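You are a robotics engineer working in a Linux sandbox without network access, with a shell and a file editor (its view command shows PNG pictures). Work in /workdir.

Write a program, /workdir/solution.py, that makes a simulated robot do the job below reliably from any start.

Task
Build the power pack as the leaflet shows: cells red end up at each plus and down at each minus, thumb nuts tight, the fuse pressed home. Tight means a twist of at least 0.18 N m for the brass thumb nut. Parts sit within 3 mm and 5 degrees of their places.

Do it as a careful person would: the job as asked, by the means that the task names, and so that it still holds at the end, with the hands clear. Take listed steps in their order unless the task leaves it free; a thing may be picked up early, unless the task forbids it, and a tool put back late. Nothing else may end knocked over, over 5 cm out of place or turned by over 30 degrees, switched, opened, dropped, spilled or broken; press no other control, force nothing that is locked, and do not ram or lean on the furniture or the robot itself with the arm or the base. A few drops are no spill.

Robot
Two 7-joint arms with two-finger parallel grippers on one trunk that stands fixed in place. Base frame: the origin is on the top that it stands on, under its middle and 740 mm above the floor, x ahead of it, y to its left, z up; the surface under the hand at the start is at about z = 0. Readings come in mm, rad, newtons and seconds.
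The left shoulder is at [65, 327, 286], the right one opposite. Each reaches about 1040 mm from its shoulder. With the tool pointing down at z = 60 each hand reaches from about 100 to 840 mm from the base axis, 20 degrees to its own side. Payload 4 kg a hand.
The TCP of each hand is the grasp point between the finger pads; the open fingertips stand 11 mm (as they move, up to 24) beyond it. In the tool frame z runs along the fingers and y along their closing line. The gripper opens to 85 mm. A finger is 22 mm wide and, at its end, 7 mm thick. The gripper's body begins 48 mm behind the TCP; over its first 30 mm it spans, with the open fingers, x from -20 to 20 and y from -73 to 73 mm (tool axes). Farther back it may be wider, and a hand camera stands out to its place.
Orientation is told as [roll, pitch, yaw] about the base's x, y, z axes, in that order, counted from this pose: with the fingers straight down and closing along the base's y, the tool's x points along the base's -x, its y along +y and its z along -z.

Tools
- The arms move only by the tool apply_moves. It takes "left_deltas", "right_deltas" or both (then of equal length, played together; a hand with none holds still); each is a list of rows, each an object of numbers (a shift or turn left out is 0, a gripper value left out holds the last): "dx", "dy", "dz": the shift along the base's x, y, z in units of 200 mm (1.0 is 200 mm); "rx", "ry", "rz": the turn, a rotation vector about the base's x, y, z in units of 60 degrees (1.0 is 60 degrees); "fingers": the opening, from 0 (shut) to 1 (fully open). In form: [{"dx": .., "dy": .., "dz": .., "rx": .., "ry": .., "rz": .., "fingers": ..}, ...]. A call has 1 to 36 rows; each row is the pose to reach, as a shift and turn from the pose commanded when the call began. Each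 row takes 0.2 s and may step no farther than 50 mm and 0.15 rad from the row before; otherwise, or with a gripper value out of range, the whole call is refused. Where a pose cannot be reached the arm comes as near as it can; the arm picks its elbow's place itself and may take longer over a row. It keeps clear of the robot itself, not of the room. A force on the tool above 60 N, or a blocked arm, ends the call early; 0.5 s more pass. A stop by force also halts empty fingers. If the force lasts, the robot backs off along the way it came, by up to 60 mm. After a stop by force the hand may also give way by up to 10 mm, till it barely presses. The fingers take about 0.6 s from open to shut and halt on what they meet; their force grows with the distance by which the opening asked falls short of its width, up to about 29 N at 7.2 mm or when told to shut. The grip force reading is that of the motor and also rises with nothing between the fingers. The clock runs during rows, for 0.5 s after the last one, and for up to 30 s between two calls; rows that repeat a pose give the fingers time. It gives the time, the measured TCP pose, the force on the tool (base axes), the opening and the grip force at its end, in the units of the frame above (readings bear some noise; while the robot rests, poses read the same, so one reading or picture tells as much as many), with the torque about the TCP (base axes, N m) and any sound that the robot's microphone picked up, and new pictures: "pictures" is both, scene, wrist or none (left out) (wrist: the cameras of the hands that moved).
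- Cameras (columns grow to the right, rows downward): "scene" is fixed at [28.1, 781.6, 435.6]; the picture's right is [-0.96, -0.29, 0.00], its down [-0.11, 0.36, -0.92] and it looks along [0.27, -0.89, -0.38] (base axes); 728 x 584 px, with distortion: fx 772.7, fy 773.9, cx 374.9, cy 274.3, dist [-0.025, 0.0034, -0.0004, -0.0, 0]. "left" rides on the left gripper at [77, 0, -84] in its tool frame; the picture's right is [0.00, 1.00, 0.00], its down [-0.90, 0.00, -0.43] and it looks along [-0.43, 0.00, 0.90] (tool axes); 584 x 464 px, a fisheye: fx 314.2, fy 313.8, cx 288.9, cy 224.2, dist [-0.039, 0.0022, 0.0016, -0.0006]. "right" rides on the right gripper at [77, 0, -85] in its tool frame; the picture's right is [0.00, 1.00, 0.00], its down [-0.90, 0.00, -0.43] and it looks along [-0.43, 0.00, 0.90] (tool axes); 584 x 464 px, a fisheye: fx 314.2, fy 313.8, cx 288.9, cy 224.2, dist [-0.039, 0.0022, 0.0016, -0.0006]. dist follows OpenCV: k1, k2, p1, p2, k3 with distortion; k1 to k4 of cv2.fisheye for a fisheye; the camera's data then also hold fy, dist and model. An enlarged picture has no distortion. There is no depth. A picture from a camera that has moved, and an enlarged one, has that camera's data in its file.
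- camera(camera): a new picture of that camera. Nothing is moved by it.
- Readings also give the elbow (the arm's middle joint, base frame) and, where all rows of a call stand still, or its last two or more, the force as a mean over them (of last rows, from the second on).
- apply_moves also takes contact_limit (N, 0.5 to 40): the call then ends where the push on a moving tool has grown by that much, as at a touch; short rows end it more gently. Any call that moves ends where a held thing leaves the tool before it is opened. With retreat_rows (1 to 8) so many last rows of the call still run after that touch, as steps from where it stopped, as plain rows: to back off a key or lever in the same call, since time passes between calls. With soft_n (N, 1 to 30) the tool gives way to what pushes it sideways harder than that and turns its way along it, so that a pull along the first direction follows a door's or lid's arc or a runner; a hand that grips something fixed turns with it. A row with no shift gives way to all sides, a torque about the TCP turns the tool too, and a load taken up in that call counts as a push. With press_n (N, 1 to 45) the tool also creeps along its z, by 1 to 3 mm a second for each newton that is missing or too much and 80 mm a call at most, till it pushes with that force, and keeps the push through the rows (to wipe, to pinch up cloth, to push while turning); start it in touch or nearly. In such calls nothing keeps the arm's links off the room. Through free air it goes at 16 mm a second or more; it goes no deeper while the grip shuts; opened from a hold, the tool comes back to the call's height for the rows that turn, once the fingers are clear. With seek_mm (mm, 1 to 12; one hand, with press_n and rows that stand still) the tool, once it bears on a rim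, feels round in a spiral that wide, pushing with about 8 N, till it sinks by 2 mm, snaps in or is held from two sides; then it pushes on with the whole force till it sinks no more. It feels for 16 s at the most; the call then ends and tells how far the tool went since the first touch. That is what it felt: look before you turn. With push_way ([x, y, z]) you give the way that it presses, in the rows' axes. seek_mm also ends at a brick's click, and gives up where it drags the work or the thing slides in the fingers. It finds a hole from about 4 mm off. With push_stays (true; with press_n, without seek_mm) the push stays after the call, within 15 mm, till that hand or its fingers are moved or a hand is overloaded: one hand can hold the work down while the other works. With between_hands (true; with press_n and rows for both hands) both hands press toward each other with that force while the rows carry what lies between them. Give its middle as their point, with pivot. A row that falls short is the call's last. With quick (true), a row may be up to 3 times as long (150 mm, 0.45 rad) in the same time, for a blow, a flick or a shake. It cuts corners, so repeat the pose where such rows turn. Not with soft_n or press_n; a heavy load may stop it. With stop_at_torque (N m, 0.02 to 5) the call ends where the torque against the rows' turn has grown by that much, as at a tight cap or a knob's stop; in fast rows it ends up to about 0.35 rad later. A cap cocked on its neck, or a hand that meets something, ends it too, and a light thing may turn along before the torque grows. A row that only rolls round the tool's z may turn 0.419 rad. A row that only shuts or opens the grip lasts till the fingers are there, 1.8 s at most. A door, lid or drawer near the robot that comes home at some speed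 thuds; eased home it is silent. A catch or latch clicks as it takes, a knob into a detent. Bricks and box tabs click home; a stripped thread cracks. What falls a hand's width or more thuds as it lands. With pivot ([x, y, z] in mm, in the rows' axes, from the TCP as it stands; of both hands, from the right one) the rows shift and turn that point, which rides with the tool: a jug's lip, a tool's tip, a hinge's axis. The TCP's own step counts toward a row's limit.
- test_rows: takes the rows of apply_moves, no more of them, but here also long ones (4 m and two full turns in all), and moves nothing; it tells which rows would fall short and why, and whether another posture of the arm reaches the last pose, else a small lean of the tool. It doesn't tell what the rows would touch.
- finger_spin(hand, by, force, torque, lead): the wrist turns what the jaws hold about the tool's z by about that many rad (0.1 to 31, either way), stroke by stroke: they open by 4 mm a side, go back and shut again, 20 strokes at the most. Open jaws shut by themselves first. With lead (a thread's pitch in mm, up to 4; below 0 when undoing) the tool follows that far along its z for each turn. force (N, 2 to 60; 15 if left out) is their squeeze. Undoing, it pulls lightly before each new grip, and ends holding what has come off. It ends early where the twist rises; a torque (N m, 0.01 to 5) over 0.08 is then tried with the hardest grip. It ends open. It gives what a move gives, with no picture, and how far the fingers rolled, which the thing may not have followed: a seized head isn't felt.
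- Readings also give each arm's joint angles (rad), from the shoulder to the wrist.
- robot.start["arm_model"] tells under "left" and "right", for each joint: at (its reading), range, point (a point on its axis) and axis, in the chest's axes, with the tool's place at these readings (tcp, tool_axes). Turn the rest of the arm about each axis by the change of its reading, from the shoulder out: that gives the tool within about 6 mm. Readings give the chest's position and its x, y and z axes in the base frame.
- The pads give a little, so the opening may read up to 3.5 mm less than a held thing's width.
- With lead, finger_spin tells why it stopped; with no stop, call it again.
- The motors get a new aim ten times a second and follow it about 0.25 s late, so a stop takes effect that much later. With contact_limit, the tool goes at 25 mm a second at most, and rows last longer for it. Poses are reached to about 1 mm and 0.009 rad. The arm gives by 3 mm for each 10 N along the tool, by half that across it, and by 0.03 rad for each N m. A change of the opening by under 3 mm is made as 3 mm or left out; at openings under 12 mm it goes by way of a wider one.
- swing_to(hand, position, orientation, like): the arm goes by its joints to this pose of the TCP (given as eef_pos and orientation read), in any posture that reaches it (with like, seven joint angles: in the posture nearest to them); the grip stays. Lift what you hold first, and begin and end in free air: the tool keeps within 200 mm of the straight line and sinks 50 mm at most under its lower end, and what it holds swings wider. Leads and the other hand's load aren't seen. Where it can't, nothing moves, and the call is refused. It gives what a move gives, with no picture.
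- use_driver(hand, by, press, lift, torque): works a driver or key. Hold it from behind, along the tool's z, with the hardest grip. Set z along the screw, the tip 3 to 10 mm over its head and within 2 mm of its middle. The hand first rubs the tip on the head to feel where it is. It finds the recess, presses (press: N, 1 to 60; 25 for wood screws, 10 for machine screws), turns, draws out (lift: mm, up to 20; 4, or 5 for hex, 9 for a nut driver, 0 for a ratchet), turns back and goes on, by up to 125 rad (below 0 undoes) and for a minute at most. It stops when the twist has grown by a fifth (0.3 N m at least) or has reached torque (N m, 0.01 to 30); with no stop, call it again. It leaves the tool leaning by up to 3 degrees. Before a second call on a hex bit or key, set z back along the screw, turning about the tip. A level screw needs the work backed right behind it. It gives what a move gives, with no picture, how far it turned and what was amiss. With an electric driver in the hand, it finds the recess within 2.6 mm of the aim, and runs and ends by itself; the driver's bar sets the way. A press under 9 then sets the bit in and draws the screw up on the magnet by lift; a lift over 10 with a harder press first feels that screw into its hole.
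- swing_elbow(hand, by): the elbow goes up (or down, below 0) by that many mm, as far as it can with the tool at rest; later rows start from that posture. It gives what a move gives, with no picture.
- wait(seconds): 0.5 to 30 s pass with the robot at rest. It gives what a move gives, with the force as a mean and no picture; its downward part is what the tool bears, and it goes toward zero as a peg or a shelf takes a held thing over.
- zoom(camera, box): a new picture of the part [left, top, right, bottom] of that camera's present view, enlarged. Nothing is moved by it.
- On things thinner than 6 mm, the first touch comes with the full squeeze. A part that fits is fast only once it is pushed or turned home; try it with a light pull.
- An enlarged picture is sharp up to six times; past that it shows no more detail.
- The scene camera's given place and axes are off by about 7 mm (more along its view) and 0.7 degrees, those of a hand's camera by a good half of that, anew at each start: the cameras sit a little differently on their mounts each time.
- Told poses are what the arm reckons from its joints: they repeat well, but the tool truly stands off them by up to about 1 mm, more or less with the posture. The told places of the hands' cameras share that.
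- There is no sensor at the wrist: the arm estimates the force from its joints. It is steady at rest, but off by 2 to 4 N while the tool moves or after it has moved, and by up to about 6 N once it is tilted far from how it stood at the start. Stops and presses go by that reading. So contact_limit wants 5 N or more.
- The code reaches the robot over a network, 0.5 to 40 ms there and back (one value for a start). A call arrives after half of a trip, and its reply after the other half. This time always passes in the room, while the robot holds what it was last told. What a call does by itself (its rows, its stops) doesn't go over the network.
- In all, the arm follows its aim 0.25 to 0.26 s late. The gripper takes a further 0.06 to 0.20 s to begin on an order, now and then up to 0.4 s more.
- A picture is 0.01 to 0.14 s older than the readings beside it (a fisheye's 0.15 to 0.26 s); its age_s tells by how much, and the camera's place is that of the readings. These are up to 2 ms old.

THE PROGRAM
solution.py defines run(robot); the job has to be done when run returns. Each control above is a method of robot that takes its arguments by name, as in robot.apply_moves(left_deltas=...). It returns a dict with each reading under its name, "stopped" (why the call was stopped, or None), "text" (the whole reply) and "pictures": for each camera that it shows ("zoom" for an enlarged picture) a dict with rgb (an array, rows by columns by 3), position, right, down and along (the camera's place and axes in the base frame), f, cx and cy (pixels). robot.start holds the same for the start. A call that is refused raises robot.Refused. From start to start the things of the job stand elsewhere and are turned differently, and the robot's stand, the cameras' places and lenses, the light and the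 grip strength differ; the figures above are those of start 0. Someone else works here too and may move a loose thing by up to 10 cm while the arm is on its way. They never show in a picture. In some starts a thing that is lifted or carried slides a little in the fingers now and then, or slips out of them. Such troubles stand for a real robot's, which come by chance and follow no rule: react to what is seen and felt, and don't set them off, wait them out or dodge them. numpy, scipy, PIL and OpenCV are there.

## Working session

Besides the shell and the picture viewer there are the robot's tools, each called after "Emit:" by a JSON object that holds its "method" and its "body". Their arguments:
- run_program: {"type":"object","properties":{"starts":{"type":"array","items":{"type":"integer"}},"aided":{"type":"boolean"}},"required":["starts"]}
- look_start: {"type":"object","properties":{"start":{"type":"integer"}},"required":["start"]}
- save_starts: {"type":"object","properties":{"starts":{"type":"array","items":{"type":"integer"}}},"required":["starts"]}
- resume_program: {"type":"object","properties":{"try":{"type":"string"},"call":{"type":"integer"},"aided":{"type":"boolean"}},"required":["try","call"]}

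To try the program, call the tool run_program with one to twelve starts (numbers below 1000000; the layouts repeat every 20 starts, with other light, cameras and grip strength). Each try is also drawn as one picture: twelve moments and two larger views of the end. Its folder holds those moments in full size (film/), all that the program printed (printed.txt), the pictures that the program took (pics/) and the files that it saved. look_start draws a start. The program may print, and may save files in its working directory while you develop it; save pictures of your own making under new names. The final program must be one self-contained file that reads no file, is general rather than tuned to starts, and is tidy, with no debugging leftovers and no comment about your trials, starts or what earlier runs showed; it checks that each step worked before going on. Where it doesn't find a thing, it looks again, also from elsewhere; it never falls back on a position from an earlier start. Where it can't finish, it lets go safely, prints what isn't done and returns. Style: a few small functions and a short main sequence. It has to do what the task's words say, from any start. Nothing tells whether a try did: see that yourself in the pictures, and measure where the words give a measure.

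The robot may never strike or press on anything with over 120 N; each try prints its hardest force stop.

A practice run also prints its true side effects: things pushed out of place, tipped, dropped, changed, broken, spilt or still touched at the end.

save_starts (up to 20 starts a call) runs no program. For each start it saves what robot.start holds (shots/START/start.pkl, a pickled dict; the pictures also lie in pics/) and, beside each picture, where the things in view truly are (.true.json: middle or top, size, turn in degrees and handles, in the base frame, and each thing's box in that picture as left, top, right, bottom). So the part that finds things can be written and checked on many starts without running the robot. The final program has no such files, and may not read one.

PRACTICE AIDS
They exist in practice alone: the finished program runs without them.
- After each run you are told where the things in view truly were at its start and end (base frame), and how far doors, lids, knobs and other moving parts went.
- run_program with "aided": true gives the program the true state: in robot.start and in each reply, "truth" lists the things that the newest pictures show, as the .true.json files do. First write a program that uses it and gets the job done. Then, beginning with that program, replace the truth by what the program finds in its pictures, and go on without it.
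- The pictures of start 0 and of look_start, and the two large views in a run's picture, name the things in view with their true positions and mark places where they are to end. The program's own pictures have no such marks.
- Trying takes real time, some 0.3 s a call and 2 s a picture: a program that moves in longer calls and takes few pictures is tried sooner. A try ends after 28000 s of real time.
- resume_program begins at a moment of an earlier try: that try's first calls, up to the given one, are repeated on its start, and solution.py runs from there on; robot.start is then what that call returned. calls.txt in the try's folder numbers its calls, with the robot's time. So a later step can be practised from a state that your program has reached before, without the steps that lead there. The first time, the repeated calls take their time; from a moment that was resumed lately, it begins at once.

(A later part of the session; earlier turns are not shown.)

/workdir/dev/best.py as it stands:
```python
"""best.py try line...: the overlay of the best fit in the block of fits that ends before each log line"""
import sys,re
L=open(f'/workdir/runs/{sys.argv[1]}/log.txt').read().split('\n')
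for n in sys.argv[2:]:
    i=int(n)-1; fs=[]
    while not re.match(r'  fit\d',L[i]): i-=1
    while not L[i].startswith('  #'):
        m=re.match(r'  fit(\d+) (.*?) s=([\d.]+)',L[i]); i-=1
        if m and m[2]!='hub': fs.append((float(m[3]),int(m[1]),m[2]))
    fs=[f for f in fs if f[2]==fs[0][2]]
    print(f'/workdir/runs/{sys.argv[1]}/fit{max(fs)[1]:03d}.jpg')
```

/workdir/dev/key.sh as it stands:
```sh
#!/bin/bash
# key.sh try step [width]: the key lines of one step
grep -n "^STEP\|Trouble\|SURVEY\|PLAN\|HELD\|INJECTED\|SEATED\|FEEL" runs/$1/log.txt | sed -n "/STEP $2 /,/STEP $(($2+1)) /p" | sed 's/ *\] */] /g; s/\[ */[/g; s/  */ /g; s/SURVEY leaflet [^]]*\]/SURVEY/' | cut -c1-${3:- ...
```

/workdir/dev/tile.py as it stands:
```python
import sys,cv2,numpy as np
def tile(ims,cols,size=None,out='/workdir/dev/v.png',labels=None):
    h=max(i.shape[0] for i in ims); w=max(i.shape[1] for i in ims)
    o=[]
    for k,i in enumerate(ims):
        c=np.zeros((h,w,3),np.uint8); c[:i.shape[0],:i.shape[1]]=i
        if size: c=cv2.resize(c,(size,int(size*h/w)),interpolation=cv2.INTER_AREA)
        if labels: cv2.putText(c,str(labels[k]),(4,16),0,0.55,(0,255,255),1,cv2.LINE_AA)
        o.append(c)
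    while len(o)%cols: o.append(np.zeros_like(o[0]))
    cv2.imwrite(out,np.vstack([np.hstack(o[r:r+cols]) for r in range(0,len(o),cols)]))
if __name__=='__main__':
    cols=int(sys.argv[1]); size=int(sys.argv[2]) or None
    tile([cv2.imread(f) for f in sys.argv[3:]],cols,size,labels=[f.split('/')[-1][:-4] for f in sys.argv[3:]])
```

Emit:
{"method": "run_program", "body": {"starts": [222,223,227,230,231,224,226,229,236,237], "aided": true}}

```text
start 222: the program ran to its end; ended at 2284 s after 1568 calls; force stops 13, the hardest at 70 N; side effects: pp plate is still touched; pp nut0 is still touched; picture: runs/051_start222/film.png
truly, at the start (base frame, mm): power pack chassis middle [270.0, -74.0, 45.0], turned -135.0 degrees; pack cell middle [265.0, 243.0, 41.0], turned -92.0 degrees; pack cell middle [262.0, 173.0, 41.0], turned -92.0 degrees; pack cell middle [315.0, 241.0, 41.0], turned -92.0 degrees; pack cell middle [312.0, 171.0, 41.0], turned -92.0 degrees; pack cell middle [364.0, 239.0, 41.0], turned -92.0 degrees; pack cell middle [362.0, 169.0, 41.0], turned -92.0 degrees; pack cell middle [414.0, 237.0, 41.0], turned -92.0 degrees; pack cell middle [412.0, 167.0, 41.0], turned -92.0 degrees; contact plate middle [431.0, -331.0, 28.0], turned -94.0 degrees; spacer tube middle [339.0, -275.0, 42.0], turned -94.0 degrees; spacer tube middle [333.0, -375.0, 42.0], turned -94.0 degrees; brass thumb nut middle [252.0, -215.0, 16.0], turned 25.0 degrees; brass thumb nut middle [191.0, -425.0, 16.0], turned 104.0 degrees; yellow fuse middle [206.0, -272.0, 13.0], turned -44.0 degrees; pack parts board middle [336.0, -325.0, 14.0], turned -94.0 degrees
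truly, at the end (base frame, mm): power pack chassis middle [267.0, 146.0, 227.0], turned -40.0 degrees; pack cell middle [255.0, 132.0, 187.0], turned 51.0 degrees; pack cell middle [253.0, 133.0, 212.0], turned 50.0 degrees; pack cell middle [272.0, 165.0, 262.0], turned 51.0 degrees; pack cell middle [251.0, 135.0, 237.0], turned 55.0 degrees; pack cell middle [250.0, 136.0, 263.0], turned 50.0 degrees; contact plate middle [296.0, 124.0, 229.0], turned -39.0 degrees; spacer tube middle [258.0, 153.0, 294.0], turned 51.0 degrees; brass thumb nut middle [293.0, 125.0, 298.0], turned 57.0 degrees; brass thumb nut middle [194.0, -444.0, 16.0], turned 106.0 degrees; yellow fuse middle [202.0, -291.0, 13.0], turned -41.0 degrees; pack cells board middle [338.0, 205.0, 12.0], turned -92.0 degrees; blue work shirt middle [296.0, 590.0, 41.0], its own corners (two of the hem, then the upper outer ends) [[340.0, 726.0, 2.0], [314.0, 590.0, 1.0], [220.0, 676.0, 3.0], [374.0, 660.0, 1.0]], the middle of its top edge [288.0, 452.0, 9.0], 13% lying open; power pack leaflet middle [610.0, -22.0, 133.0], turned -91.0 degrees

start 223: the program ran to its end; ended at 2263 s after 1060 calls; force stops 0; side effects: none; picture: runs/051_start223/film.png
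truly, at the start (base frame, mm): power pack chassis middle [389.0, -32.0, 45.0], turned -155.0 degrees; pack cell middle [253.0, 297.0, 41.0], turned -86.0 degrees; pack cell middle [258.0, 227.0, 41.0], turned -86.0 degrees; pack cell middle [303.0, 300.0, 41.0], turned -86.0 degrees; pack cell middle [308.0, 231.0, 41.0], turned -86.0 degrees; pack cell middle [353.0, 304.0, 41.0], turned -86.0 degrees; pack cell middle [358.0, 234.0, 41.0], turned -86.0 degrees; pack cell middle [403.0, 308.0, 41.0], turned -86.0 degrees; pack cell middle [393.0, 260.0, 41.0], turned -42.0 degrees; contact plate middle [432.0, -272.0, 28.0], turned -91.0 degrees; spacer tube middle [337.0, -221.0, 42.0], turned -91.0 degrees; spacer tube middle [336.0, -321.0, 42.0], turned -91.0 degrees; brass thumb nut middle [240.0, -221.0, 16.0], turned -177.0 degrees; brass thumb nut middle [226.0, -358.0, 16.0], turned -162.0 degrees; yellow fuse middle [233.0, -301.0, 13.0], turned -40.0 degrees; power pack leaflet middle [610.0, -10.0, 133.0], turned -90.0 degrees
truly, at the end (base frame, mm): power pack chassis middle [391.0, -32.0, 45.0], turned -157.0 degrees; pack cell middle [350.0, -30.0, 40.0], turned -97.0 degrees; pack cell middle [419.0, -1.0, 40.0], turned -125.0 degrees; pack cell middle [373.0, -21.0, 40.0], turned -80.0 degrees; pack cell middle [396.0, -10.0, 40.0], turned -132.0 degrees; contact plate middle [391.0, -32.0, 81.0], turned -157.0 degrees; spacer tube middle [454.0, -5.0, 38.0], turned -73.0 degrees; spacer tube middle [329.0, -59.0, 38.0], turned 160.0 degrees; brass thumb nut middle [329.0, -59.0, 84.0], turned 148.0 degrees; brass thumb nut middle [454.0, -5.0, 84.0], turned 156.0 degrees; yellow fuse middle [391.0, -32.0, 93.0], turned 23.0 degrees;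 blue work shirt middle [296.0, 641.0, 41.0], its own corners (two of the hem, then the upper outer ends) [[340.0, 776.0, 2.0], [314.0, 640.0, 1.0], [220.0, 726.0, 3.0], [374.0, 710.0, 1.0]], the middle of its top edge [288.0, 502.0, 9.0], 13% lying open

start 227: the program ran to its end; ended at 2094 s after 884 calls; force stops 0; side effects: none; picture: runs/051_start227/film.png
truly, at the start (base frame, mm): power pack chassis middle [228.0, -96.0, 45.0], turned 173.0 degrees; pack cell middle [192.0, 222.0, 41.0], turned -139.0 degrees; pack cell middle [256.0, 155.0, 41.0], turned -87.0 degrees; pack cell middle [302.0, 228.0, 41.0], turned -87.0 degrees; pack cell middle [306.0, 158.0, 41.0], turned -87.0 degrees; pack cell middle [352.0, 230.0, 41.0], turned -87.0 degrees; pack cell middle [356.0, 160.0, 41.0], turned -87.0 degrees; pack cell middle [402.0, 232.0, 41.0], turned -87.0 degrees; pack cell middle [406.0, 162.0, 41.0], turned -87.0 degrees; contact plate middle [430.0, -316.0, 28.0], turned -90.0 degrees; spacer tube middle [335.0, -266.0, 42.0], turned -90.0 degrees; spacer tube middle [335.0, -366.0, 42.0], turned -90.0 degrees; brass thumb nut middle [232.0, -276.0, 16.0], turned -24.0 degrees; brass thumb nut middle [229.0, -415.0, 16.0], turned -23.0 degrees; yellow fuse middle [202.0, -323.0, 13.0], turned 123.0 degrees; pack parts board middle [335.0, -316.0, 14.0], turned -90.0 degrees
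truly, at the end (base frame, mm): power pack chassis middle [231.0, -96.0, 45.0], turned 171.0 degrees; pack cell middle [197.0, -72.0, 40.0], turned -99.0 degrees; pack cell middle [222.0, -76.0, 40.0], turned -100.0 degrees; pack cell middle [247.0, -80.0, 40.0], turned 13.0 degrees; pack cell middle [271.0, -84.0, 40.0], turned -48.0 degrees; contact plate middle [231.0, -95.0, 81.0], turned 171.0 degrees; spacer tube middle [298.0, -106.0, 38.0], turned -80.0 degrees; spacer tube middle [163.0, -85.0, 38.0], turned -60.0 degrees; brass thumb nut middle [298.0, -106.0, 84.0], turned -54.0 degrees; brass thumb nut middle [164.0, -85.0, 84.0], turned 61.0 degrees; yellow fuse middle [231.0, -95.0, 93.0], turned -9.0 degrees; blue work shirt middle [296.0, 591.0, 41.0], its own corners (two of the hem, then the upper outer ends) [[340.0, 726.0, 2.0], [314.0, 590.0, 1.0], [220.0, 676.0, 3.0], [374.0, 660.0, 1.0]], the middle of its top edge [288.0, 452.0, 9.0], 13% lying open

start 230: the program ran to its end; ended at 2417 s after 1099 calls; force stops 0; side effects: none; picture: runs/051_start230/film.png
truly, at the start (base frame, mm): power pack chassis middle [219.0, -20.0, 45.0], turned 63.0 degrees; pack cell middle [251.0, 286.0, 41.0], turned -87.0 degrees; pack cell middle [255.0, 216.0, 41.0], turned -87.0 degrees; pack cell middle [301.0, 288.0, 41.0], turned -87.0 degrees; pack cell middle [304.0, 218.0, 41.0], turned -87.0 degrees; pack cell middle [351.0, 291.0, 41.0], turned -87.0 degrees; pack cell middle [354.0, 221.0, 41.0], turned -87.0 degrees; pack cell middle [401.0, 293.0, 41.0], turned -87.0 degrees; pack cell middle [404.0, 224.0, 41.0], turned -87.0 degrees; contact plate middle [430.0, -266.0, 28.0], turned -90.0 degrees; spacer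 tube middle [335.0, -216.0, 42.0], turned -90.0 degrees; spacer tube middle [335.0, -316.0, 42.0], turned -90.0 degrees; brass thumb nut middle [191.0, -172.0, 16.0], turned 114.0 degrees; brass thumb nut middle [205.0, -362.0, 16.0], turned 9.0 degrees; yellow fuse middle [197.0, -254.0, 13.0], turned -90.0 degrees; pack parts board middle [335.0, -266.0, 14.0], turned -90.0 degrees
truly, at the end (base frame, mm): power pack chassis middle [219.0, -21.0, 45.0], turned 62.0 degrees; pack cell middle [209.0, -1.0, 40.0], turned -114.0 degrees; pack cell middle [221.0, 20.0, 40.0], turned 126.0 degrees; pack cell middle [197.0, -23.0, 40.0], turned -85.0 degrees; pack cell middle [185.0, -45.0, 40.0], turned -27.0 degrees; contact plate middle [220.0, -21.0, 81.0], turned 62.0 degrees; spacer tube middle [251.0, 39.0, 38.0], turned -103.0 degrees; spacer tube middle [187.0, -81.0, 38.0], turned -100.0 degrees; brass thumb nut middle [251.0, 39.0, 84.0], turned 73.0 degrees; brass thumb nut middle [186.0, -81.0, 84.0], turned -29.0 degrees; yellow fuse middle [220.0, -21.0, 93.0], turned -118.0 degrees; blue work shirt middle [296.0, 641.0, 41.0], its own corners (two of the hem, then the upper outer ends) [[340.0, 776.0, 2.0], [314.0, 640.0, 1.0], [220.0, 726.0, 3.0], [374.0, 710.0, 1.0]], the middle of its top edge [288.0, 502.0, 9.0], 13% lying open

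start 231: the program ran to its end; ended at 2377 s after 1084 calls; force stops 1, the hardest at 60 N; side effects: none; picture: runs/051_start231/film.png
truly, at the start (base frame, mm): power pack chassis middle [214.0, -23.0, 45.0], turned 58.0 degrees; pack cell middle [256.0, 299.0, 41.0], turned -87.0 degrees; pack cell middle [260.0, 229.0, 41.0], turned -87.0 degrees; pack cell middle [306.0, 302.0, 41.0], turned -87.0 degrees; pack cell middle [310.0, 232.0, 41.0], turned -87.0 degrees; pack cell middle [356.0, 305.0, 41.0], turned -87.0 degrees; pack cell middle [360.0, 235.0, 41.0], turned -87.0 degrees; pack cell middle [406.0, 308.0, 41.0], turned -87.0 degrees; pack cell middle [410.0, 238.0, 41.0], turned -87.0 degrees; contact plate middle [423.0, -293.0, 28.0], turned -97.0 degrees; spacer tube middle [335.0, -231.0, 42.0], turned -97.0 degrees; spacer tube middle [322.0, -330.0, 42.0], turned -97.0 degrees; brass thumb nut middle [206.0, -162.0, 16.0], turned -35.0 degrees; brass thumb nut middle [196.0, -313.0, 16.0], turned 40.0 degrees; yellow fuse middle [213.0, -263.0, 13.0], turned -63.0 degrees; power pack leaflet middle [610.0, -3.0, 133.0], turned -92.0 degrees
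truly, at the end (base frame, mm): power pack chassis middle [215.0, -24.0, 45.0], turned 56.0 degrees; pack cell middle [207.0, -3.0, 40.0], turned -91.0 degrees; pack cell middle [221.0, 18.0, 40.0], turned 122.0 degrees; pack cell middle [194.0, -24.0, 40.0], turned -90.0 degrees; pack cell middle [180.0, -45.0, 40.0], turned -108.0 degrees; contact plate middle [216.0, -25.0, 81.0], turned 56.0 degrees; spacer tube middle [178.0, -81.0, 38.0], turned -118.0 degrees; spacer tube middle [253.0, 33.0, 38.0], turned 6.0 degrees; brass thumb nut middle [253.0, 33.0, 84.0], turned -70.0 degrees; brass thumb nut middle [178.0, -80.0, 84.0], turned 24.0 degrees; yellow fuse middle [216.0, -24.0, 93.0], turned 56.0 degrees; blue work shirt middle [296.0, 640.0, 41.0], its own corners (two of the hem, then the upper outer ends) [[340.0, 776.0, 2.0], [314.0, 640.0, 1.0], [220.0, 726.0, 3.0], [374.0, 710.0, 1.0]], the middle of its top edge [288.0, 502.0, 9.0], 13% lying open

start 224: the program ran to its end; ended at 2157 s after 921 calls; force stops 0; side effects: none; picture: runs/051_start224/film.png
truly, at the start (base frame, mm): power pack chassis middle [221.0, -39.0, 45.0], turned 168.0 degrees; pack cell middle [213.0, 261.0, 41.0], turned 16.0 degrees; pack cell middle [265.0, 196.0, 41.0], turned -86.0 degrees; pack cell middle [310.0, 270.0, 41.0], turned -86.0 degrees; pack cell middle [315.0, 200.0, 41.0], turned -86.0 degrees; pack cell middle [360.0, 273.0, 41.0], turned -86.0 degrees; pack cell middle [365.0, 204.0, 41.0], turned -86.0 degrees; pack cell middle [410.0, 277.0, 41.0], turned -86.0 degrees; pack cell middle [415.0, 207.0, 41.0], turned -86.0 degrees; contact plate middle [412.0, -271.0, 28.0], turned -91.0 degrees; spacer tube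 middle [318.0, -219.0, 42.0], turned -91.0 degrees; spacer tube middle [316.0, -319.0, 42.0], turned -91.0 degrees; brass thumb nut middle [202.0, -138.0, 9.0], turned -52.0 degrees; brass thumb nut middle [201.0, -374.0, 16.0], turned -93.0 degrees; yellow fuse middle [187.0, -214.0, 13.0], turned 111.0 degrees; power pack leaflet middle [610.0, -10.0, 133.0], turned -90.0 degrees
truly, at the end (base frame, mm): power pack chassis middle [221.0, -39.0, 45.0], turned 166.0 degrees; pack cell middle [189.0, -13.0, 40.0], turned -81.0 degrees; pack cell middle [213.0, -19.0, 40.0], turned -104.0 degrees; pack cell middle [238.0, -25.0, 40.0], turned -27.0 degrees; pack cell middle [262.0, -31.0, 40.0], turned -53.0 degrees; contact plate middle [220.0, -39.0, 81.0], turned 165.0 degrees; spacer tube middle [287.0, -56.0, 38.0], turned 6.0 degrees; spacer tube middle [155.0, -22.0, 38.0], turned 91.0 degrees; brass thumb nut middle [155.0, -23.0, 84.0], turned -107.0 degrees; brass thumb nut middle [287.0, -56.0, 84.0], turned -63.0 degrees; yellow fuse middle [220.0, -39.0, 93.0], turned -15.0 degrees; blue work shirt middle [296.0, 641.0, 41.0], its own corners (two of the hem, then the upper outer ends) [[340.0, 776.0, 2.0], [314.0, 640.0, 1.0], [220.0, 726.0, 3.0], [374.0, 710.0, 1.0]], the middle of its top edge [288.0, 502.0, 9.0], 13% lying open

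start 226: the program ran to its end; ended at 2888 s after 1344 calls; force stops 0; side effects: none; picture: runs/051_start226/film.png
truly, at the start (base frame, mm): power pack chassis middle [206.0, -45.0, 45.0], turned -33.0 degrees; pack cell middle [212.0, 292.0, 41.0], turned -89.0 degrees; pack cell middle [213.0, 222.0, 41.0], turned -89.0 degrees; pack cell middle [262.0, 292.0, 41.0], turned -89.0 degrees; pack cell middle [263.0, 222.0, 41.0], turned -89.0 degrees; pack cell middle [312.0, 293.0, 41.0], turned -89.0 degrees; pack cell middle [313.0, 223.0, 41.0], turned -89.0 degrees; pack cell middle [362.0, 293.0, 41.0], turned -89.0 degrees; pack cell middle [363.0, 223.0, 41.0], turned -89.0 degrees; contact plate middle [380.0, -266.0, 28.0], turned -90.0 degrees; spacer tube middle [285.0, -216.0, 42.0], turned -90.0 degrees; spacer tube middle [285.0, -316.0, 42.0], turned -90.0 degrees; brass thumb nut middle [143.0, -167.0, 16.0], turned 32.0 degrees; brass thumb nut middle [195.0, -336.0, 16.0], turned -90.0 degrees; yellow fuse middle [195.0, -266.0, 24.0], turned -90.0 degrees; power pack leaflet middle [560.0, -10.0, 133.0], turned -90.0 degrees
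truly, at the end (base frame, mm): power pack chassis middle [206.0, -44.0, 45.0], turned -35.0 degrees; pack cell middle [226.0, -36.0, 40.0], turned 42.0 degrees; pack cell middle [247.0, -51.0, 40.0], turned -72.0 degrees; pack cell middle [227.0, -81.0, 40.0], turned -93.0 degrees; pack cell middle [206.0, -23.0, 40.0], turned -110.0 degrees; pack cell middle [206.0, -67.0, 40.0], turned -93.0 degrees; pack cell middle [186.0, -8.0, 40.0], turned -157.0 degrees; pack cell middle [185.0, -52.0, 40.0], turned 136.0 degrees; pack cell middle [165.0, -37.0, 40.0], turned -95.0 degrees; contact plate middle [207.0, -44.0, 81.0], turned -35.0 degrees; spacer tube middle [151.0, -5.0, 38.0], turned -85.0 degrees; spacer tube middle [261.0, -84.0, 38.0], turned -93.0 degrees; brass thumb nut middle [150.0, -5.0, 84.0], turned -17.0 degrees; brass thumb nut middle [261.0, -84.0, 84.0], turned -138.0 degrees; yellow fuse middle [341.0, -6.0, 15.0], turned 90.0 degrees; blue work shirt middle [246.0, 641.0, 41.0], its own corners (two of the hem, then the upper outer ends) [[290.0, 776.0, 2.0], [264.0, 640.0, 1.0], [170.0, 726.0, 3.0], [324.0, 710.0, 1.0]], the middle of its top edge [238.0, 502.0, 9.0], 13% lying open

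start 229: the program ran to its end; ended at 2174 s after 949 calls; force stops 0; side effects: none; picture: runs/051_start229/film.png
truly, at the start (base frame, mm): power pack chassis middle [304.0, 20.0, 45.0], turned 34.0 degrees; pack cell middle [262.0, 306.0, 41.0], turned -94.0 degrees; pack cell middle [257.0, 236.0, 41.0], turned -94.0 degrees; pack cell middle [312.0, 302.0, 41.0], turned -94.0 degrees; pack cell middle [307.0, 232.0, 41.0], turned -94.0 degrees; pack cell middle [362.0, 299.0, 41.0], turned -94.0 degrees; pack cell middle [357.0, 229.0, 41.0], turned -94.0 degrees; pack cell middle [412.0, 295.0, 41.0], turned -94.0 degrees; pack cell middle [460.0, 206.0, 41.0], turned 32.0 degrees; contact plate middle [408.0, -265.0, 28.0], turned -89.0 degrees; spacer tube middle [312.0, -217.0, 42.0], turned -89.0 degrees; spacer tube middle [314.0, -317.0, 42.0], turned -89.0 degrees; brass thumb nut middle [210.0, -223.0, 16.0], turned -61.0 degrees; brass thumb nut middle [196.0, -366.0, 16.0], turned 27.0 degrees; yellow fuse middle [190.0, -263.0, 13.0], turned 29.0 degrees; pack cells board middle [335.0, 266.0, 12.0], turned -94.0 degrees
truly, at the end (base frame, mm): power pack chassis middle [305.0, 20.0, 45.0], turned 34.0 degrees; pack cell middle [305.0, 42.0, 40.0], turned -76.0 degrees; pack cell middle [284.0, 28.0, 40.0], turned -91.0 degrees; pack cell middle [326.0, 56.0, 40.0], turned -87.0 degrees; pack cell middle [263.0, 15.0, 40.0], turned 153.0 degrees; contact plate middle [305.0, 20.0, 81.0], turned 33.0 degrees; spacer tube middle [361.0, 58.0, 38.0], turned -87.0 degrees; spacer tube middle [248.0, -17.0, 38.0], turned -93.0 degrees; brass thumb nut middle [248.0, -18.0, 84.0], turned -137.0 degrees; brass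 thumb nut middle [361.0, 58.0, 84.0], turned -3.0 degrees; yellow fuse middle [305.0, 20.0, 93.0], turned -147.0 degrees; blue work shirt middle [296.0, 640.0, 41.0], its own corners (two of the hem, then the upper outer ends) [[340.0, 776.0, 2.0], [314.0, 640.0, 1.0], [220.0, 726.0, 3.0], [374.0, 710.0, 1.0]], the middle of its top edge [288.0, 502.0, 9.0], 13% lying open

start 236: the program ran to its end; ended at 2378 s after 1013 calls; force stops 0; side effects: none; picture: runs/051_start236/film.png
truly, at the start (base frame, mm): power pack chassis middle [167.0, -30.0, 45.0], turned -137.0 degrees; pack cell middle [202.0, 295.0, 41.0], turned -86.0 degrees; pack cell middle [207.0, 225.0, 41.0], turned -86.0 degrees; pack cell middle [252.0, 298.0, 41.0], turned -86.0 degrees; pack cell middle [257.0, 228.0, 41.0], turned -86.0 degrees; pack cell middle [302.0, 301.0, 41.0], turned -86.0 degrees; pack cell middle [307.0, 231.0, 41.0], turned -86.0 degrees; pack cell middle [352.0, 304.0, 41.0], turned -86.0 degrees; pack cell middle [357.0, 234.0, 41.0], turned -86.0 degrees; contact plate middle [372.0, -283.0, 28.0], turned -87.0 degrees; spacer tube middle [275.0, -238.0, 42.0], turned -87.0 degrees; spacer tube middle [280.0, -338.0, 42.0], turned -87.0 degrees; brass thumb nut middle [146.0, -237.0, 16.0], turned -64.0 degrees; brass thumb nut middle [192.0, -337.0, 16.0], turned 74.0 degrees; yellow fuse middle [147.0, -290.0, 13.0], turned -142.0 degrees; power pack leaflet middle [551.0, -3.0, 133.0], turned -90.0 degrees
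truly, at the end (base frame, mm): power pack chassis middle [169.0, -29.0, 45.0], turned -139.0 degrees; pack cell middle [148.0, -24.0, 40.0], turned -77.0 degrees; pack cell middle [167.0, -7.0, 40.0], turned -32.0 degrees; pack cell middle [152.0, -68.0, 40.0], turned -85.0 degrees; pack cell middle [129.0, -40.0, 40.0], turned 16.0 degrees; pack cell middle [186.0, 9.0, 40.0], turned -119.0 degrees; contact plate middle [168.0, -30.0, 81.0], turned -140.0 degrees; spacer tube middle [220.0, 16.0, 38.0], turned -99.0 degrees; spacer tube middle [117.0, -73.0, 38.0], turned -76.0 degrees; brass thumb nut middle [118.0, -74.0, 84.0], turned -92.0 degrees; brass thumb nut middle [221.0, 15.0, 84.0], turned 87.0 degrees; yellow fuse middle [168.0, -30.0, 93.0], turned -140.0 degrees; blue work shirt middle [246.0, 641.0, 41.0], its own corners (two of the hem, then the upper outer ends) [[290.0, 776.0, 2.0], [264.0, 640.0, 1.0], [170.0, 726.0, 3.0], [324.0, 710.0, 1.0]], the middle of its top edge [238.0, 502.0, 9.0], 13% lying open

start 237: the program ran to its end; ended at 2822 s after 1092 calls; force stops 0; side effects: none; picture: runs/051_start237/film.png
truly, at the start (base frame, mm): power pack chassis middle [241.0, 87.0, 45.0], turned -15.0 degrees; pack cell middle [141.0, 319.0, 9.0], turned 90.0 degrees; pack cell middle [260.0, 261.0, 41.0], turned -90.0 degrees; pack cell middle [310.0, 331.0, 41.0], turned -90.0 degrees; pack cell middle [310.0, 261.0, 41.0], turned -90.0 degrees; pack cell middle [360.0, 331.0, 41.0], turned -90.0 degrees; pack cell middle [360.0, 261.0, 41.0], turned -90.0 degrees; pack cell middle [410.0, 331.0, 41.0], turned -90.0 degrees; pack cell middle [410.0, 261.0, 41.0], turned -90.0 degrees; contact plate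 middle [424.0, -217.0, 28.0], turned -86.0 degrees; spacer tube middle [326.0, -173.0, 42.0], turned -86.0 degrees; spacer tube middle [333.0, -273.0, 42.0], turned -86.0 degrees; brass thumb nut middle [230.0, -145.0, 16.0], turned 42.0 degrees; brass thumb nut middle [248.0, -325.0, 16.0], turned 159.0 degrees; yellow fuse middle [220.0, -246.0, 13.0], turned 1.0 degrees; power pack leaflet middle [609.0, 17.0, 133.0], turned -90.0 degrees
truly, at the end (base frame, mm): power pack chassis middle [241.0, 86.0, 45.0], turned -16.0 degrees; pack cell middle [282.0, 94.0, 40.0], turned -164.0 degrees; pack cell middle [234.0, 107.0, 40.0], turned -89.0 degrees; pack cell middle [272.0, 59.0, 40.0], turned -29.0 degrees; pack cell middle [224.0, 72.0, 40.0], turned -42.0 degrees; pack cell middle [200.0, 79.0, 40.0], turned -90.0 degrees; pack cell middle [210.0, 114.0, 40.0], turned -168.0 degrees; pack cell middle [258.0, 100.0, 40.0], turned 18.0 degrees; pack cell middle [248.0, 65.0, 40.0], turned -136.0 degrees; contact plate middle [242.0, 86.0, 81.0], turned -16.0 degrees; spacer tube middle [175.0, 105.0, 38.0], turned -82.0 degrees; brass thumb nut middle [175.0, 105.0, 84.0], turned -106.0 degrees; brass thumb nut middle [306.0, 68.0, 84.0], turned 69.0 degrees; yellow fuse middle [241.0, 86.0, 93.0], turned 165.0 degrees; blue work shirt middle [296.0, 691.0, 41.0], its own corners (two of the hem, then the upper outer ends) [[340.0, 826.0, 2.0], [314.0, 690.0, 1.0], [220.0, 776.0, 3.0], [374.0, 760.0, 1.0]], the middle of its top edge [288.0, 552.0, 9.0], 13% lying open
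```

```bash
cd /workdir; cp -r src src_051; for s in 222 223 224 226 227 229 230 231 236 237; do echo "== $s: $(awk '/^STEP/{s=$2} /INJECTED/{printf "[%s %s] ", s, ($10=="hover"||$10=="descent"||$10=="side")?$10:$9} /^Trouble/{n[s]++} /Not done/{printf "NOTDONE "} /^Error/{printf "ERR "} END{for(k in n) printf "%s:%d ",k,n[k]}' runs/051_start$s/log.txt)"; done; dev/key.sh 051_start222 12 150 | head; dev/key.sh 051_start222 13 150 | head -24
```

```text
== 222: [8 descent] [9 hover] [11 descent] [12 descent] NOTDONE 8:1 9:1 11:1 12:1 13:14 14:14 
== 223: [5 descent] [9 descent] [11 descent] [13 descent] [14 hover] 5:1 9:1 11:2 13:1 14:4 
== 224: [8 hover] [10 hover] [11 side] [13 descent] [14 descent] 8:1 10:1 11:4 13:1 14:1 
== 226: [5 hover] [9 descent] [11 hover] [13 hover] [14 descent] NOTDONE 5:1 9:1 11:2 13:1 14:14 15:1 
== 227: [4 hover] [10 hover] [11 side] [13 hover] [14 hover] 4:1 10:1 11:3 13:1 14:1 
== 229: [1 hover] [9 descent] [13 descent] [14 descent] 1:1 9:1 11:2 13:1 14:4 
== 230: [3 hover] [10 hover] [11 hover] [12 descent] [14 descent] 3:1 10:1 11:1 12:1 14:8 
== 231: [1 descent] [9 descent] [11 hover] [12 hover] [14 descent] 1:1 9:1 11:1 12:1 14:6 
== 236: [8 hover] [9 hover] [11 hover] [13 hover] [14 hover] 8:1 9:1 11:2 12:2 13:1 14:3 
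== 237: [4 hover] [10 hover] [11 hover] [12 hover] [14 hover] 4:3 8:2 10:1 11:1 12:1 13:1 14:3 
938:STEP 12 fit_nut real 2071
940: PLAN thumb nut [250. -215. 17.7] [319.37 -27.1 91.79] ('left', 0.07, 'lean', 0, 0) 4.0s 
973: PLAN thumb nut [251.8 -215.45 17.7] [319.37 -27.1 91.79] ('left', 0.13, 'lean', 0, 0) 4.7s 
978: FEEL left -0.3
995: HELD thumb nut s=0.72 d [-0.35 -0.1 -0.2] turn [-0.1 0.1 -0.] 
1014: HELD thumb nut s=0.74 d [-0.02 -0.01 0.01] turn [0. 0. -0.] 
1018: INJECTED: the held thing left the tool thumb nut descent [319.02 -27.34 137.84] w 0.0
1019:Trouble: injected drop.
1041:SURVEY spots 24 [('fuse', 202, -275, 0), ('thum', 317, -27, 1), ('thum', 320, -25, 1)] 
1047: FEEL left 0.0
1121:STEP 13 fit_nut real 2527
1123: PLAN thumb nut [320. -25. 96.5] [218.48 -117.22 91.76] ('right', 0.35, 'lean', 0, 0) 1.6s 
1149: PLAN thumb nut [319.32 -24.13 86.5] [218.48 -117.22 91.76] ('right', 0.32, 'lean', 0, 0) 1.8s 
1154: FEEL left -0.5
1183: HELD thumb nut s=0.72 d [-0.36 -0.16 1.41] turn [-0. 17.3 -0.] 
1194:Trouble: the pack is not where it was.
1426:Trouble: the chassis is not to be seen.
1429:Trouble: the right hand did not get there: stopped in row 8 (right hand): the force on the tool passed its limit at 60 N (the readings are from a
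1661:Trouble: the chassis is not to be seen.
1664:Trouble: the right hand did not get there: stopped in row 9 (right hand): the force on the tool passed its limit at 69 N (the readings are from a
1896:Trouble: the chassis is not to be seen.
1899:Trouble: the right hand did not get there: stopped in row 9 (right hand): the force on the tool passed its limit at 67 N (the readings are from a
2131:Trouble: the chassis is not to be seen.
2134:Trouble: the right hand did not get there: stopped in row 9 (right hand): the force on the tool passed its limit at 65 N (the readings are from a
2366:Trouble: the chassis is not to be seen.
2369:Trouble: the right hand did not get there: stopped in row 9 (right hand): the force on the tool passed its limit at 66 N (the readings are from a
2601:Trouble: the chassis is not to be seen.
2604:Trouble: the right hand did not get there: stopped in row 9 (right hand): the force on the tool passed its limit at 65 N (the readings are from a
2836:Trouble: the chassis is not to be seen.
2837:STEP 14 clear_away real 4270
```

```bash
cd /workdir && for s in 226 230 231 229; do echo == $s; dev/key.sh 051_start$s 14 135 | sed -n '/INJECTED/,$p' | grep -v "FEEL\|PLAN.*None" | sed 's/SURVEY spots [0-9]*/S/; s/^[0-9]*: *//; s/Trouble: the/!/; s/PLAN fuse \(\[[^]]*\]\) \[[^]]*\]/P\1/; s/ [0-9.]*s *$//; s/HELD fuse \(s=[0-9.]*\).*/H \1/' | tr '\n' ' ' | cut -c1-2300; echo; done; grep -n "passed its limit" runs/051_start231/log.txt | cut -c1-200
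```

```text
== 226
INJECTED: the held thing left the tool fuse descent [206.68 -44.02 146.09] w 0.0 Trouble: injected drop. S [('fuse', 217, -55, 1)]  P[217.5 -55. 106.5] ('right', 0.72, 'lean', 0, 0) P[213.35 -55.86 96.5] ('right', 1.31, 'lean', 10, 10) ! fingers did not close on the fuse. S [('fuse', 217, -55, 1)]  P[217.5 -55. 106.5] ('left', 4.04, 'lean', 10, 11) Trouble: no fuse is within reach. S [('fuse', 215, -50, 1)]  P[215. -50. 106.5] ('right', 0.72, 'lean', 0, 0) P[213.74 -55.58 96.5] ('right', 1.3, 'lean', 10, 10) ! fingers did not close on the fuse. S [('fuse', 215, -47, 1)]  P[215. -47.5 106.5] ('left', 3.42, 'lean', 10, 10) P[208.22 -47.12 108.87] ('left', 3.3, 'lean', 14, 10) ! fingers did not close on the fuse. S [('fuse', 220, -50, 1)]  P[220. -50. 106.5] ('right', 4.68, 'lean', 0, 0) Trouble: no fuse is within reach. S [('fuse', 207, -52, 0)]  P[207.5 -52.5 91.1] ('left', 17.17, 'lean', 0, 0) Trouble: no fuse is within reach. S [('fuse', 215, -50, 1)]  P[215. -50. 106.5] ('right', 0.59, 'lean', 0, 0) P[213.75 -54.83 96.5] ('right', 1.3, 'lean', 10, 10) ! fingers did not close on the fuse. S [('fuse', 217, -55, 1)]  P[217.5 -55. 106.5] ('left', 3.91, 'lean', 20, 21) Trouble: no fuse is within reach. S [('fuse', 217, -55, 1)]  P[217.5 -55. 106.5] ('right', 0.72, 'lean', 0, 0) P[216.43 -52.29 104.12] ('right', 0.48, 'lean', 0, 0) ! fingers did not close on the fuse. S [('fuse', 215, -50, 1)]  P[215. -50. 106.5] ('left', 18.59, 'lean', 42, 42) Trouble: no fuse is within reach. S [('fuse', 215, -50, 0)]  P[215. -50. 101.4] ('right', 12.88, 'lean', 50, 40) P[216.64 -53.36 104.82] ('right', 13.79, 'lean', 46, 48) H s=0.62 H s=0.65 ! fuse does not find its slot. S [('fuse', 327, 75, 0)]  P[327.5 75. 22.6] ('right', 20.92, 'lean', 42, 48) 10.7s along -0.17 P[325.56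 74.56 22.6] ('right', 13.09, 'lean', 42, 48) H s=0.03 ! fuse is not in the fingers as it was. S [('fuse', 330, 75, 0)]  P[329.24 72.91 19.1] ('right', 13.11, 'lean', 42, 48) H s=0.71 H s=0.87 ! fuse does not find its slot. STEP 15 clear_away real 4441 

== 230
INJECTED: the held thing left the tool fuse descent [239.36 -30.69 135.3] w 0.0 Trouble: injected drop. S [('fuse', 212, -10, 0)]  P[212.5 -10. 91.1] ('right', 12.05, 'lean', 50, 40) ! fuse is not where it was. S [('fuse', 215, -7, 1)]  P[215. -7.5 96.5] ('left', 1.5, 'lean', 0, 0) ! fuse is not where it was. S [('fuse', 220, -10, 0)]  Trouble: no fuse is within reach. S [('fuse', 222, -20, 1)]  ! fuse stands proud of its holder. S [('fuse', 220, -12, 0)]  P[220. -12.5 101.4] ('left', 12.95, 'lean', 50, 40) P[196.48 -25.54 105.64] ('left', 1.53, 'lean', 14, 10) ! fingers did not close on the fuse. S [('fuse', 202, -15, 0)]  P[202.5 -15. 91.1] ('left', 19.45, 'lean', 10, 10) Trouble: no fuse is within reach. S [('fuse', 197, -12, 0)]  P[197.5 -12.5 81.1] ('right', 18.51, 'lean', 42, 48) P[204.77 -11.12 81.95] ('right', 13.01, 'lean', 31, 48) H s=0.57 H s=0.53 ! fuse does not find its slot. S [('fuse', 380, 60, 0)]  P[380. 60. 12.3] ('right', 12.72, 'lean', 42, 48) P[379.33 59.74 4.3] ('right', 11.85, 'lean', 42, 48) H s=0.79 H s=0.89 SEATED fuse True at [219.57 -21.69 97.55] up truth yellow fuse [220.0, -21.0, 93.0] 0 STEP 15 clear_away real 4074 

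== 231
INJECTED: the held thing left the tool fuse descent [233. -35.21 138.1] w 0.0 Trouble: injected drop. S [('fuse', 207, -27, 0)]  P[207.5 -27.5 101.4] ('left', 16.93, 'lean', 42, 48) P[210.68 -27.98 110.08] ('left', 0.71, 'lean', 0, 0) ! fingers did not close on the fuse. S [('fuse', 222, -12, 1)]  P[222.5 -12.5 106.5] ('right', 0.35, 'lean', 0, 0) P[222.81 -16.39 98.58] ('right', 3.23, 'lean', 13, 10) ! fingers did not close on the fuse. S [('fuse', 220, -12, 0)]  P[220. -12.5 101.4] ('left', 13.08, 'lean', 50, 40) P[218.89 -16.52 108.34] ('left', 9.3, 'lean', 10, 10) ! fingers did not close on the fuse. S [('fuse', 212, -15, 0)]  P[212.5 -15. 91.1] ('right', 23.94, 'lean', 10, 10) P[221.41 -13.93 105.33] ('right', 13.99, 'lean', 30, 30) ! fingers did not close on the fuse. S [('fuse', 225, -20, 1)]  P[225. -20. 106.5] ('left', 10.2, 'lean', 20, 20) P[220.29 -14.35 103.19] ('left', 9.06, 'lean', 8, 40) 7.3s along 0.33 H s=0.77 H s=0.77 ! fuse does not find its slot. S [('fuse', 340, -95, 0)]  P[340. -95. 12.3] ('right', 18.0, 'lean', 10, 10) P[341.18 -87.75 4.3] ('right', 17.67, 'lean', 10, 10) H s=0.77 P[439.66 79.5 4.21] ('right', 16.88, 'lean', 0, 0) P[439.57 80.08 4.38] ('right', 16.79, 'lean', 0, 0) H s=0.84 P[439.1 79.63 4.45] ('right', 14.94, 'lean', 42, 48) P[438.16 80.09 4.37] ('right', 14.46, 'lean', 42, 48) H s=0.81 H s=0.88 SEATED fuse True at [215.62 -24.82 97.76] up truth yellow fuse [216.0, -24.0, 93.0] 0 STEP 15 clear_away real 3911 

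== 229
INJECTED: the held thing left the tool fuse descent [317.04 2.3 124.45] w 0.0 Trouble: injected drop. S [('fuse', 310, 32, 1)]  P[310. 32.5 106.5] ('right', 0.45, 'lean', 0, 0) P[311.27 31.04 96.5] ('right', 0.97, 'lean', 10, 10) ! fingers did not close on the fuse. S [('fuse', 302, 32, 0)]  P[302.5 32.5 91.1] ('right', 27.92, 'lean', 30, 30) P[308.14 31.39 102.6] ('right', 9.85, 'lean', 25, 40) 5.2s along 0.33 ! fingers did not close on the fuse. S [('fuse', 247, 97, 0)]  P[247.5 97.5 12.3] ('right', 14.45, 'lean', 42, 48) P[245.2 95.18 4.3] ('right', 13.55, 'lean', 42, 48) H s=0.70 H s=0.71 SEATED fuse True at [304.87 21.46 97.72] up truth yellow fuse [305.0, 20.0, 93.0] 0 STEP 15 clear_away real 3872 

1436:  #764 1700.5 l apply n1  p[211.9 -26.8 143.4] o[  0.4   0.2 143. ] F[1.2 1.8 5.1] M[ 0.06  0.07 -0.04] w0.0/14.1 q[ 1.7  0.5  0.7  2.  -0.4  0.8 -0.1] stops so far: 1, the hardest at 60 N stoppe
```

```bash
cd /workdir && n() { grep -n "$2" runs/051_start$1/log.txt | awk -F: -v s=$(grep -n "^STEP 14" runs/051_start$1/log.txt | cut -d: -f1) '$1>s{print $1}' | sed -n "$3p"; }; a=$(n 226 "did not close" 1); b=$(n 230 "not where it was" 2); c=$(n 231 "did not close" 1); d=$(n 229 "did not close" 1); e=$(n 231 "did not close" 2); f=$(n 226 "did not close" 3); python3 dev/tile.py 3 500 $(python3 dev/best.py 051_start226 $a $f) $(python3 dev/best.py 051_start230 $b) $(python3 dev/best.py 051_start231 $c $e) $(python3 dev/best.py 051_start229 $d); sed -n 1431,1438p runs/051_start231/log.txt | sed 's/ M\[[^]]*\]//; s/ q\[[^]]*\]//; s/  */ /g' | cut -c1-260; awk 'NR<1436 && /^STEP/{s=$0} END{print s}' runs/051_start231/log.txt
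```

```text
 #760 1692.9 l apply n1 p[218.1 11.3 152.3] o[ 0.1 42. 74.9] F[-1.6 0. 0.7] w41.4/0.1
 #761 1696.9 l apply n13 p[210.9 -28. 175. ] o[ 0. 0. 143.] F[-1.7 0.6 -0.3] w41.4/0.1
 #762 1697.6 l apply n1 p[210.6 -27.5 148.5] o[ -0.1 -0.1 142.9] F[-0.3 0.9 0. ] w41.4/0.0
 #763 1698.9 l apply n3 {'contact_limit': 7} p[210.3 -28. 129.7] o[ 0. 0. 142.9] F[-1.1 2.4 0.6] w41.4/0.1
 FEEL left -0.4
 #764 1700.5 l apply n1 p[211.9 -26.8 143.4] o[ 0.4 0.2 143. ] F[1.2 1.8 5.1] w0.0/14.1 stops so far: 1, the hardest at 60 N stopped in row 1 (left hand): F passed its limit at 60 N (the readings are from after the stop); the commanded pose is now the measured
 #765 1701.7 l apply n1 p[211.2 -26.3 141. ] o[ 0.4 0.1 142.9] F[-2.2 0.9 1.9] w41.4/0.1 stops so far: 1, the hardest at 60 N
Trouble: the fingers did not close on the fuse.
STEP 14 fit_fuse  real 2571
```

View /workdir/dev/v.png

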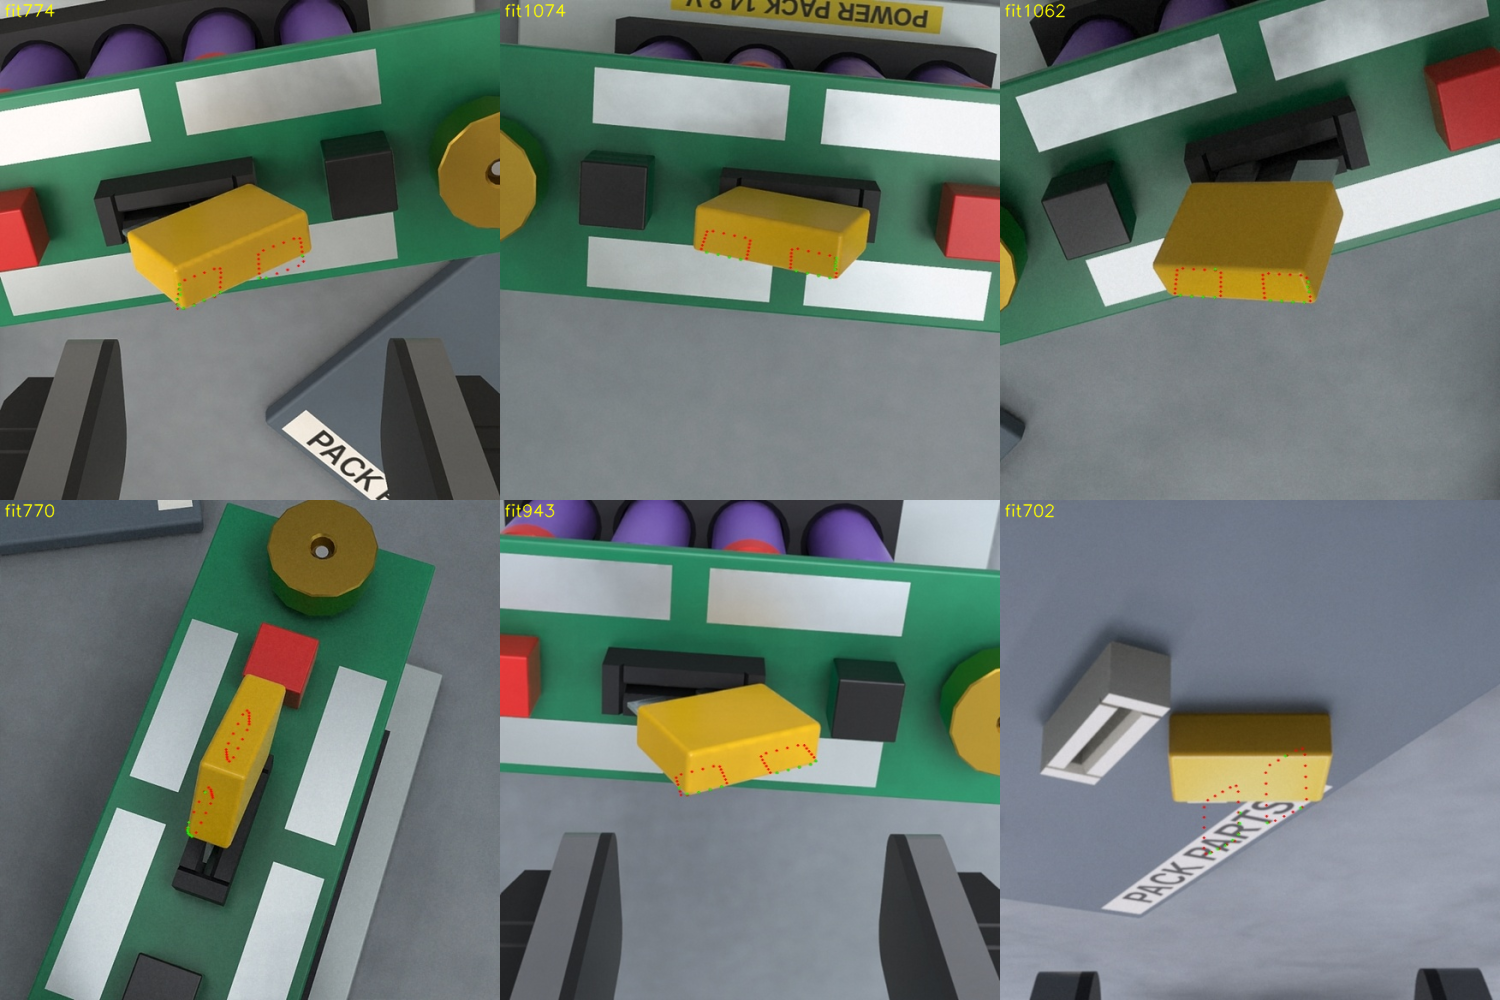

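```bash
cd /workdir && sed -n 1150,1200p runs/051_start222/log.txt | grep "^  #" | sed 's/ q\[[^]]*\]//; s/  */ /g' | cut -c1-150; grep -h -A3 "'contact_limit': 24" runs/0[34]*/log.txt runs/05*/log.txt | grep -B2 -A1 "'contact_limit': 6" | sed 's/ M\[[^]]*\]//; s/ q\[[^]]*\]//; s/  */ /g' | cut -c1-170 | head -24; grep -h "'contact_limit': 24" runs/0[345]*/log.txt | grep -c snap;  grep -h "'contact_limit': 24" runs/0[345]*/log.txt | grep -vc snap; grep -h -A12 "^Not done\|STEP 15" runs/051_start226/log.txt | grep -v "  fit" | cut -c1-200 | head -5
```

```text
 #609 1208.9 r apply n1 p[320.3 -24.7 162.7] o[ -0.1 0.1 -128.2] F[-0.5 0.3 0.6] M[-0.19 -0.07 0.09] w38.0/0.1
 #610 1210.1 r apply n3 p[319.5 -24. 152.8] o[ -0.2 0.1 -137.7] F[0. 1.3 1. ] M[-0.37 0.17 0.03] w38.0/0.1
 #611 1210.8 r apply n1 p[319.6 -23.8 120.2] o[ -0.2 0. -137.7] F[2.4 2. 2.6] M[-0.26 0.33 0.12] w38.0/0.1
 #612 1211.8 r apply n2 {'contact_limit': 7} p[319.5 -24. 107.2] o[ -0.2 0. -138.2] F[2.2 1.6 3. ] M[-0.29 0.44 0.11] w38.0/0.1
 #613 1212.8 r apply n1 p[319.6 -24.4 108.3] o[ -0.1 0. -138.3] F[2.2 0.7 1.9] M[-0.27 0.27 -0.01] w24.7/25.3
 #614 1214.1 r apply n4 p[319. -23.4 152.9] o[ -0.2 0.1 -138.1] F[-0.1 1.4 -4.9] M[-0.28 -0.08 -0.09] w24.7/25.5
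 #617 1217.3 r apply n5 p[ 225.1 -111.9 150.7] o[ -0.2 -17.1 -138. ] F[ 5.1 2.8 -0.3] M[-0.08 0.34 -0.01] w24.7/25.5
 #620 1220.3 r apply n2 p[ 223.7 -112.5 165.8] o[ -0.2 -17.2 -137.9] F[ 1.7 0.2 -7.7] M[-0.02 0.32 -0.06] w24.7/26.1
 #621 1222.4 r apply n8 p[290.3 -0.3 269.5] o[ 0. -0.3 -90.6] F[ 1. 2.2 -6.3] M[-0.43 0.05 -0.03] w24.7/25.2
 #58 2063.4 l apply n3 {'contact_limit': 24} p[333.6 -30.1 111.5] o[ 0.3 39.9 75.7] F[-1.2 -0.6 1. ] w8.8/43.1 stopped in row 3 (left hand): F changed by as much as was a
 #59 2064.1 l apply n1 p[333.6 -30.1 111.5] o[ 0.2 40. 75.6] F[-1.7 -3.1 0.4] w8.8/42.2
 #60 2065.1 l apply n2 {'contact_limit': 6} p[334.2 -30.3 111.7] o[ 0.1 39.9 75.7] F[ 0.2 -2. -0.6] w8.8/42.7 stopped in row 2 (left hand): F changed by as much as was as
 #61 2066.1 l apply n1 {'contact_limit': 10} p[334.3 -30.3 111.6] o[ 0.2 39.9 75.7] F[-0.9 -1.6 0.6] w8.8/42.9 stopped in row 1 (left hand): F changed by as much as was a
--
 #343 2689.0 r apply n3 {'contact_limit': 24} p[317.5 -3.4 105.9] o[ -0.3 -49. 122.4] F[-6.1 -2.1 18.8] w29.2/26.6
 #344 2689.8 r apply n1 p[317.4 -3.4 106. ] o[ -0.3 -48.7 122.3] F[-3.2 2.7 0.1] w29.2/26.8
 #345 2690.7 r apply n2 {'contact_limit': 6} p[316.9 -4.3 115.2] o[ 0. -48.8 122.2] F[-3.7 2. -1.8] w29.2/27.0
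Trouble: the fuse does not snap in.
--
 #881 1944.0 l apply n3 {'contact_limit': 24} p[325.3 -94.7 110.7] o[ 0.3 40.4 -177.7] F[0.9 0.6 0.1] w10.4/31.0 stopped in row 3 (left hand): F changed by as much as was
 #882 1944.7 l apply n1 p[325.3 -94.5 110.7] o[ 0.4 40.3 -178.2] F[ 2.8 0.2 -1.2] w10.0/30.8
 #883 1945.7 l apply n2 {'contact_limit': 6} p[325.4 -94.4 110.7] o[ 0.3 40.2 -178.3] F[ 0.9 1.5 -0.9] w10.0/30.8 stopped in row 2 (left hand): F changed by as much as wa
 #884 1946.7 l apply n1 {'contact_limit': 10} p[325.3 -94.4 110.7] o[ 0.4 40.4 -178.2] F[0.5 1.8 0.8] w10.0/31.0 stopped in row 1 (left hand): F changed by as much as was
55
3
STEP 15 clear_away  real 4441
SAVED step15 at call 1333
Trouble: there is no way to put the fuse down.
  #1334 2868.1 r apply n3  p[229.7 -54.1 153.5] o[  0.3 -48.1 144.4] F[ 0.   0.3 -1.3] M[ 0.15  0.3  -0.21] w9.2/37.6 q[-0.1  0.7 -0.6  2.  -0.5  1.  -0.8]
  #1335 2872.9 r apply n21  p[290.6   0.7 270.1] o[ -0.2  -0.3 -90.3] F[-0.6  0.7  1.6] M[-0.29 -0.17 -0.2 ] w9.2/37.4 q[ 0.3  0.4 -1.   1.6  0.4  1.3  0.2]
```

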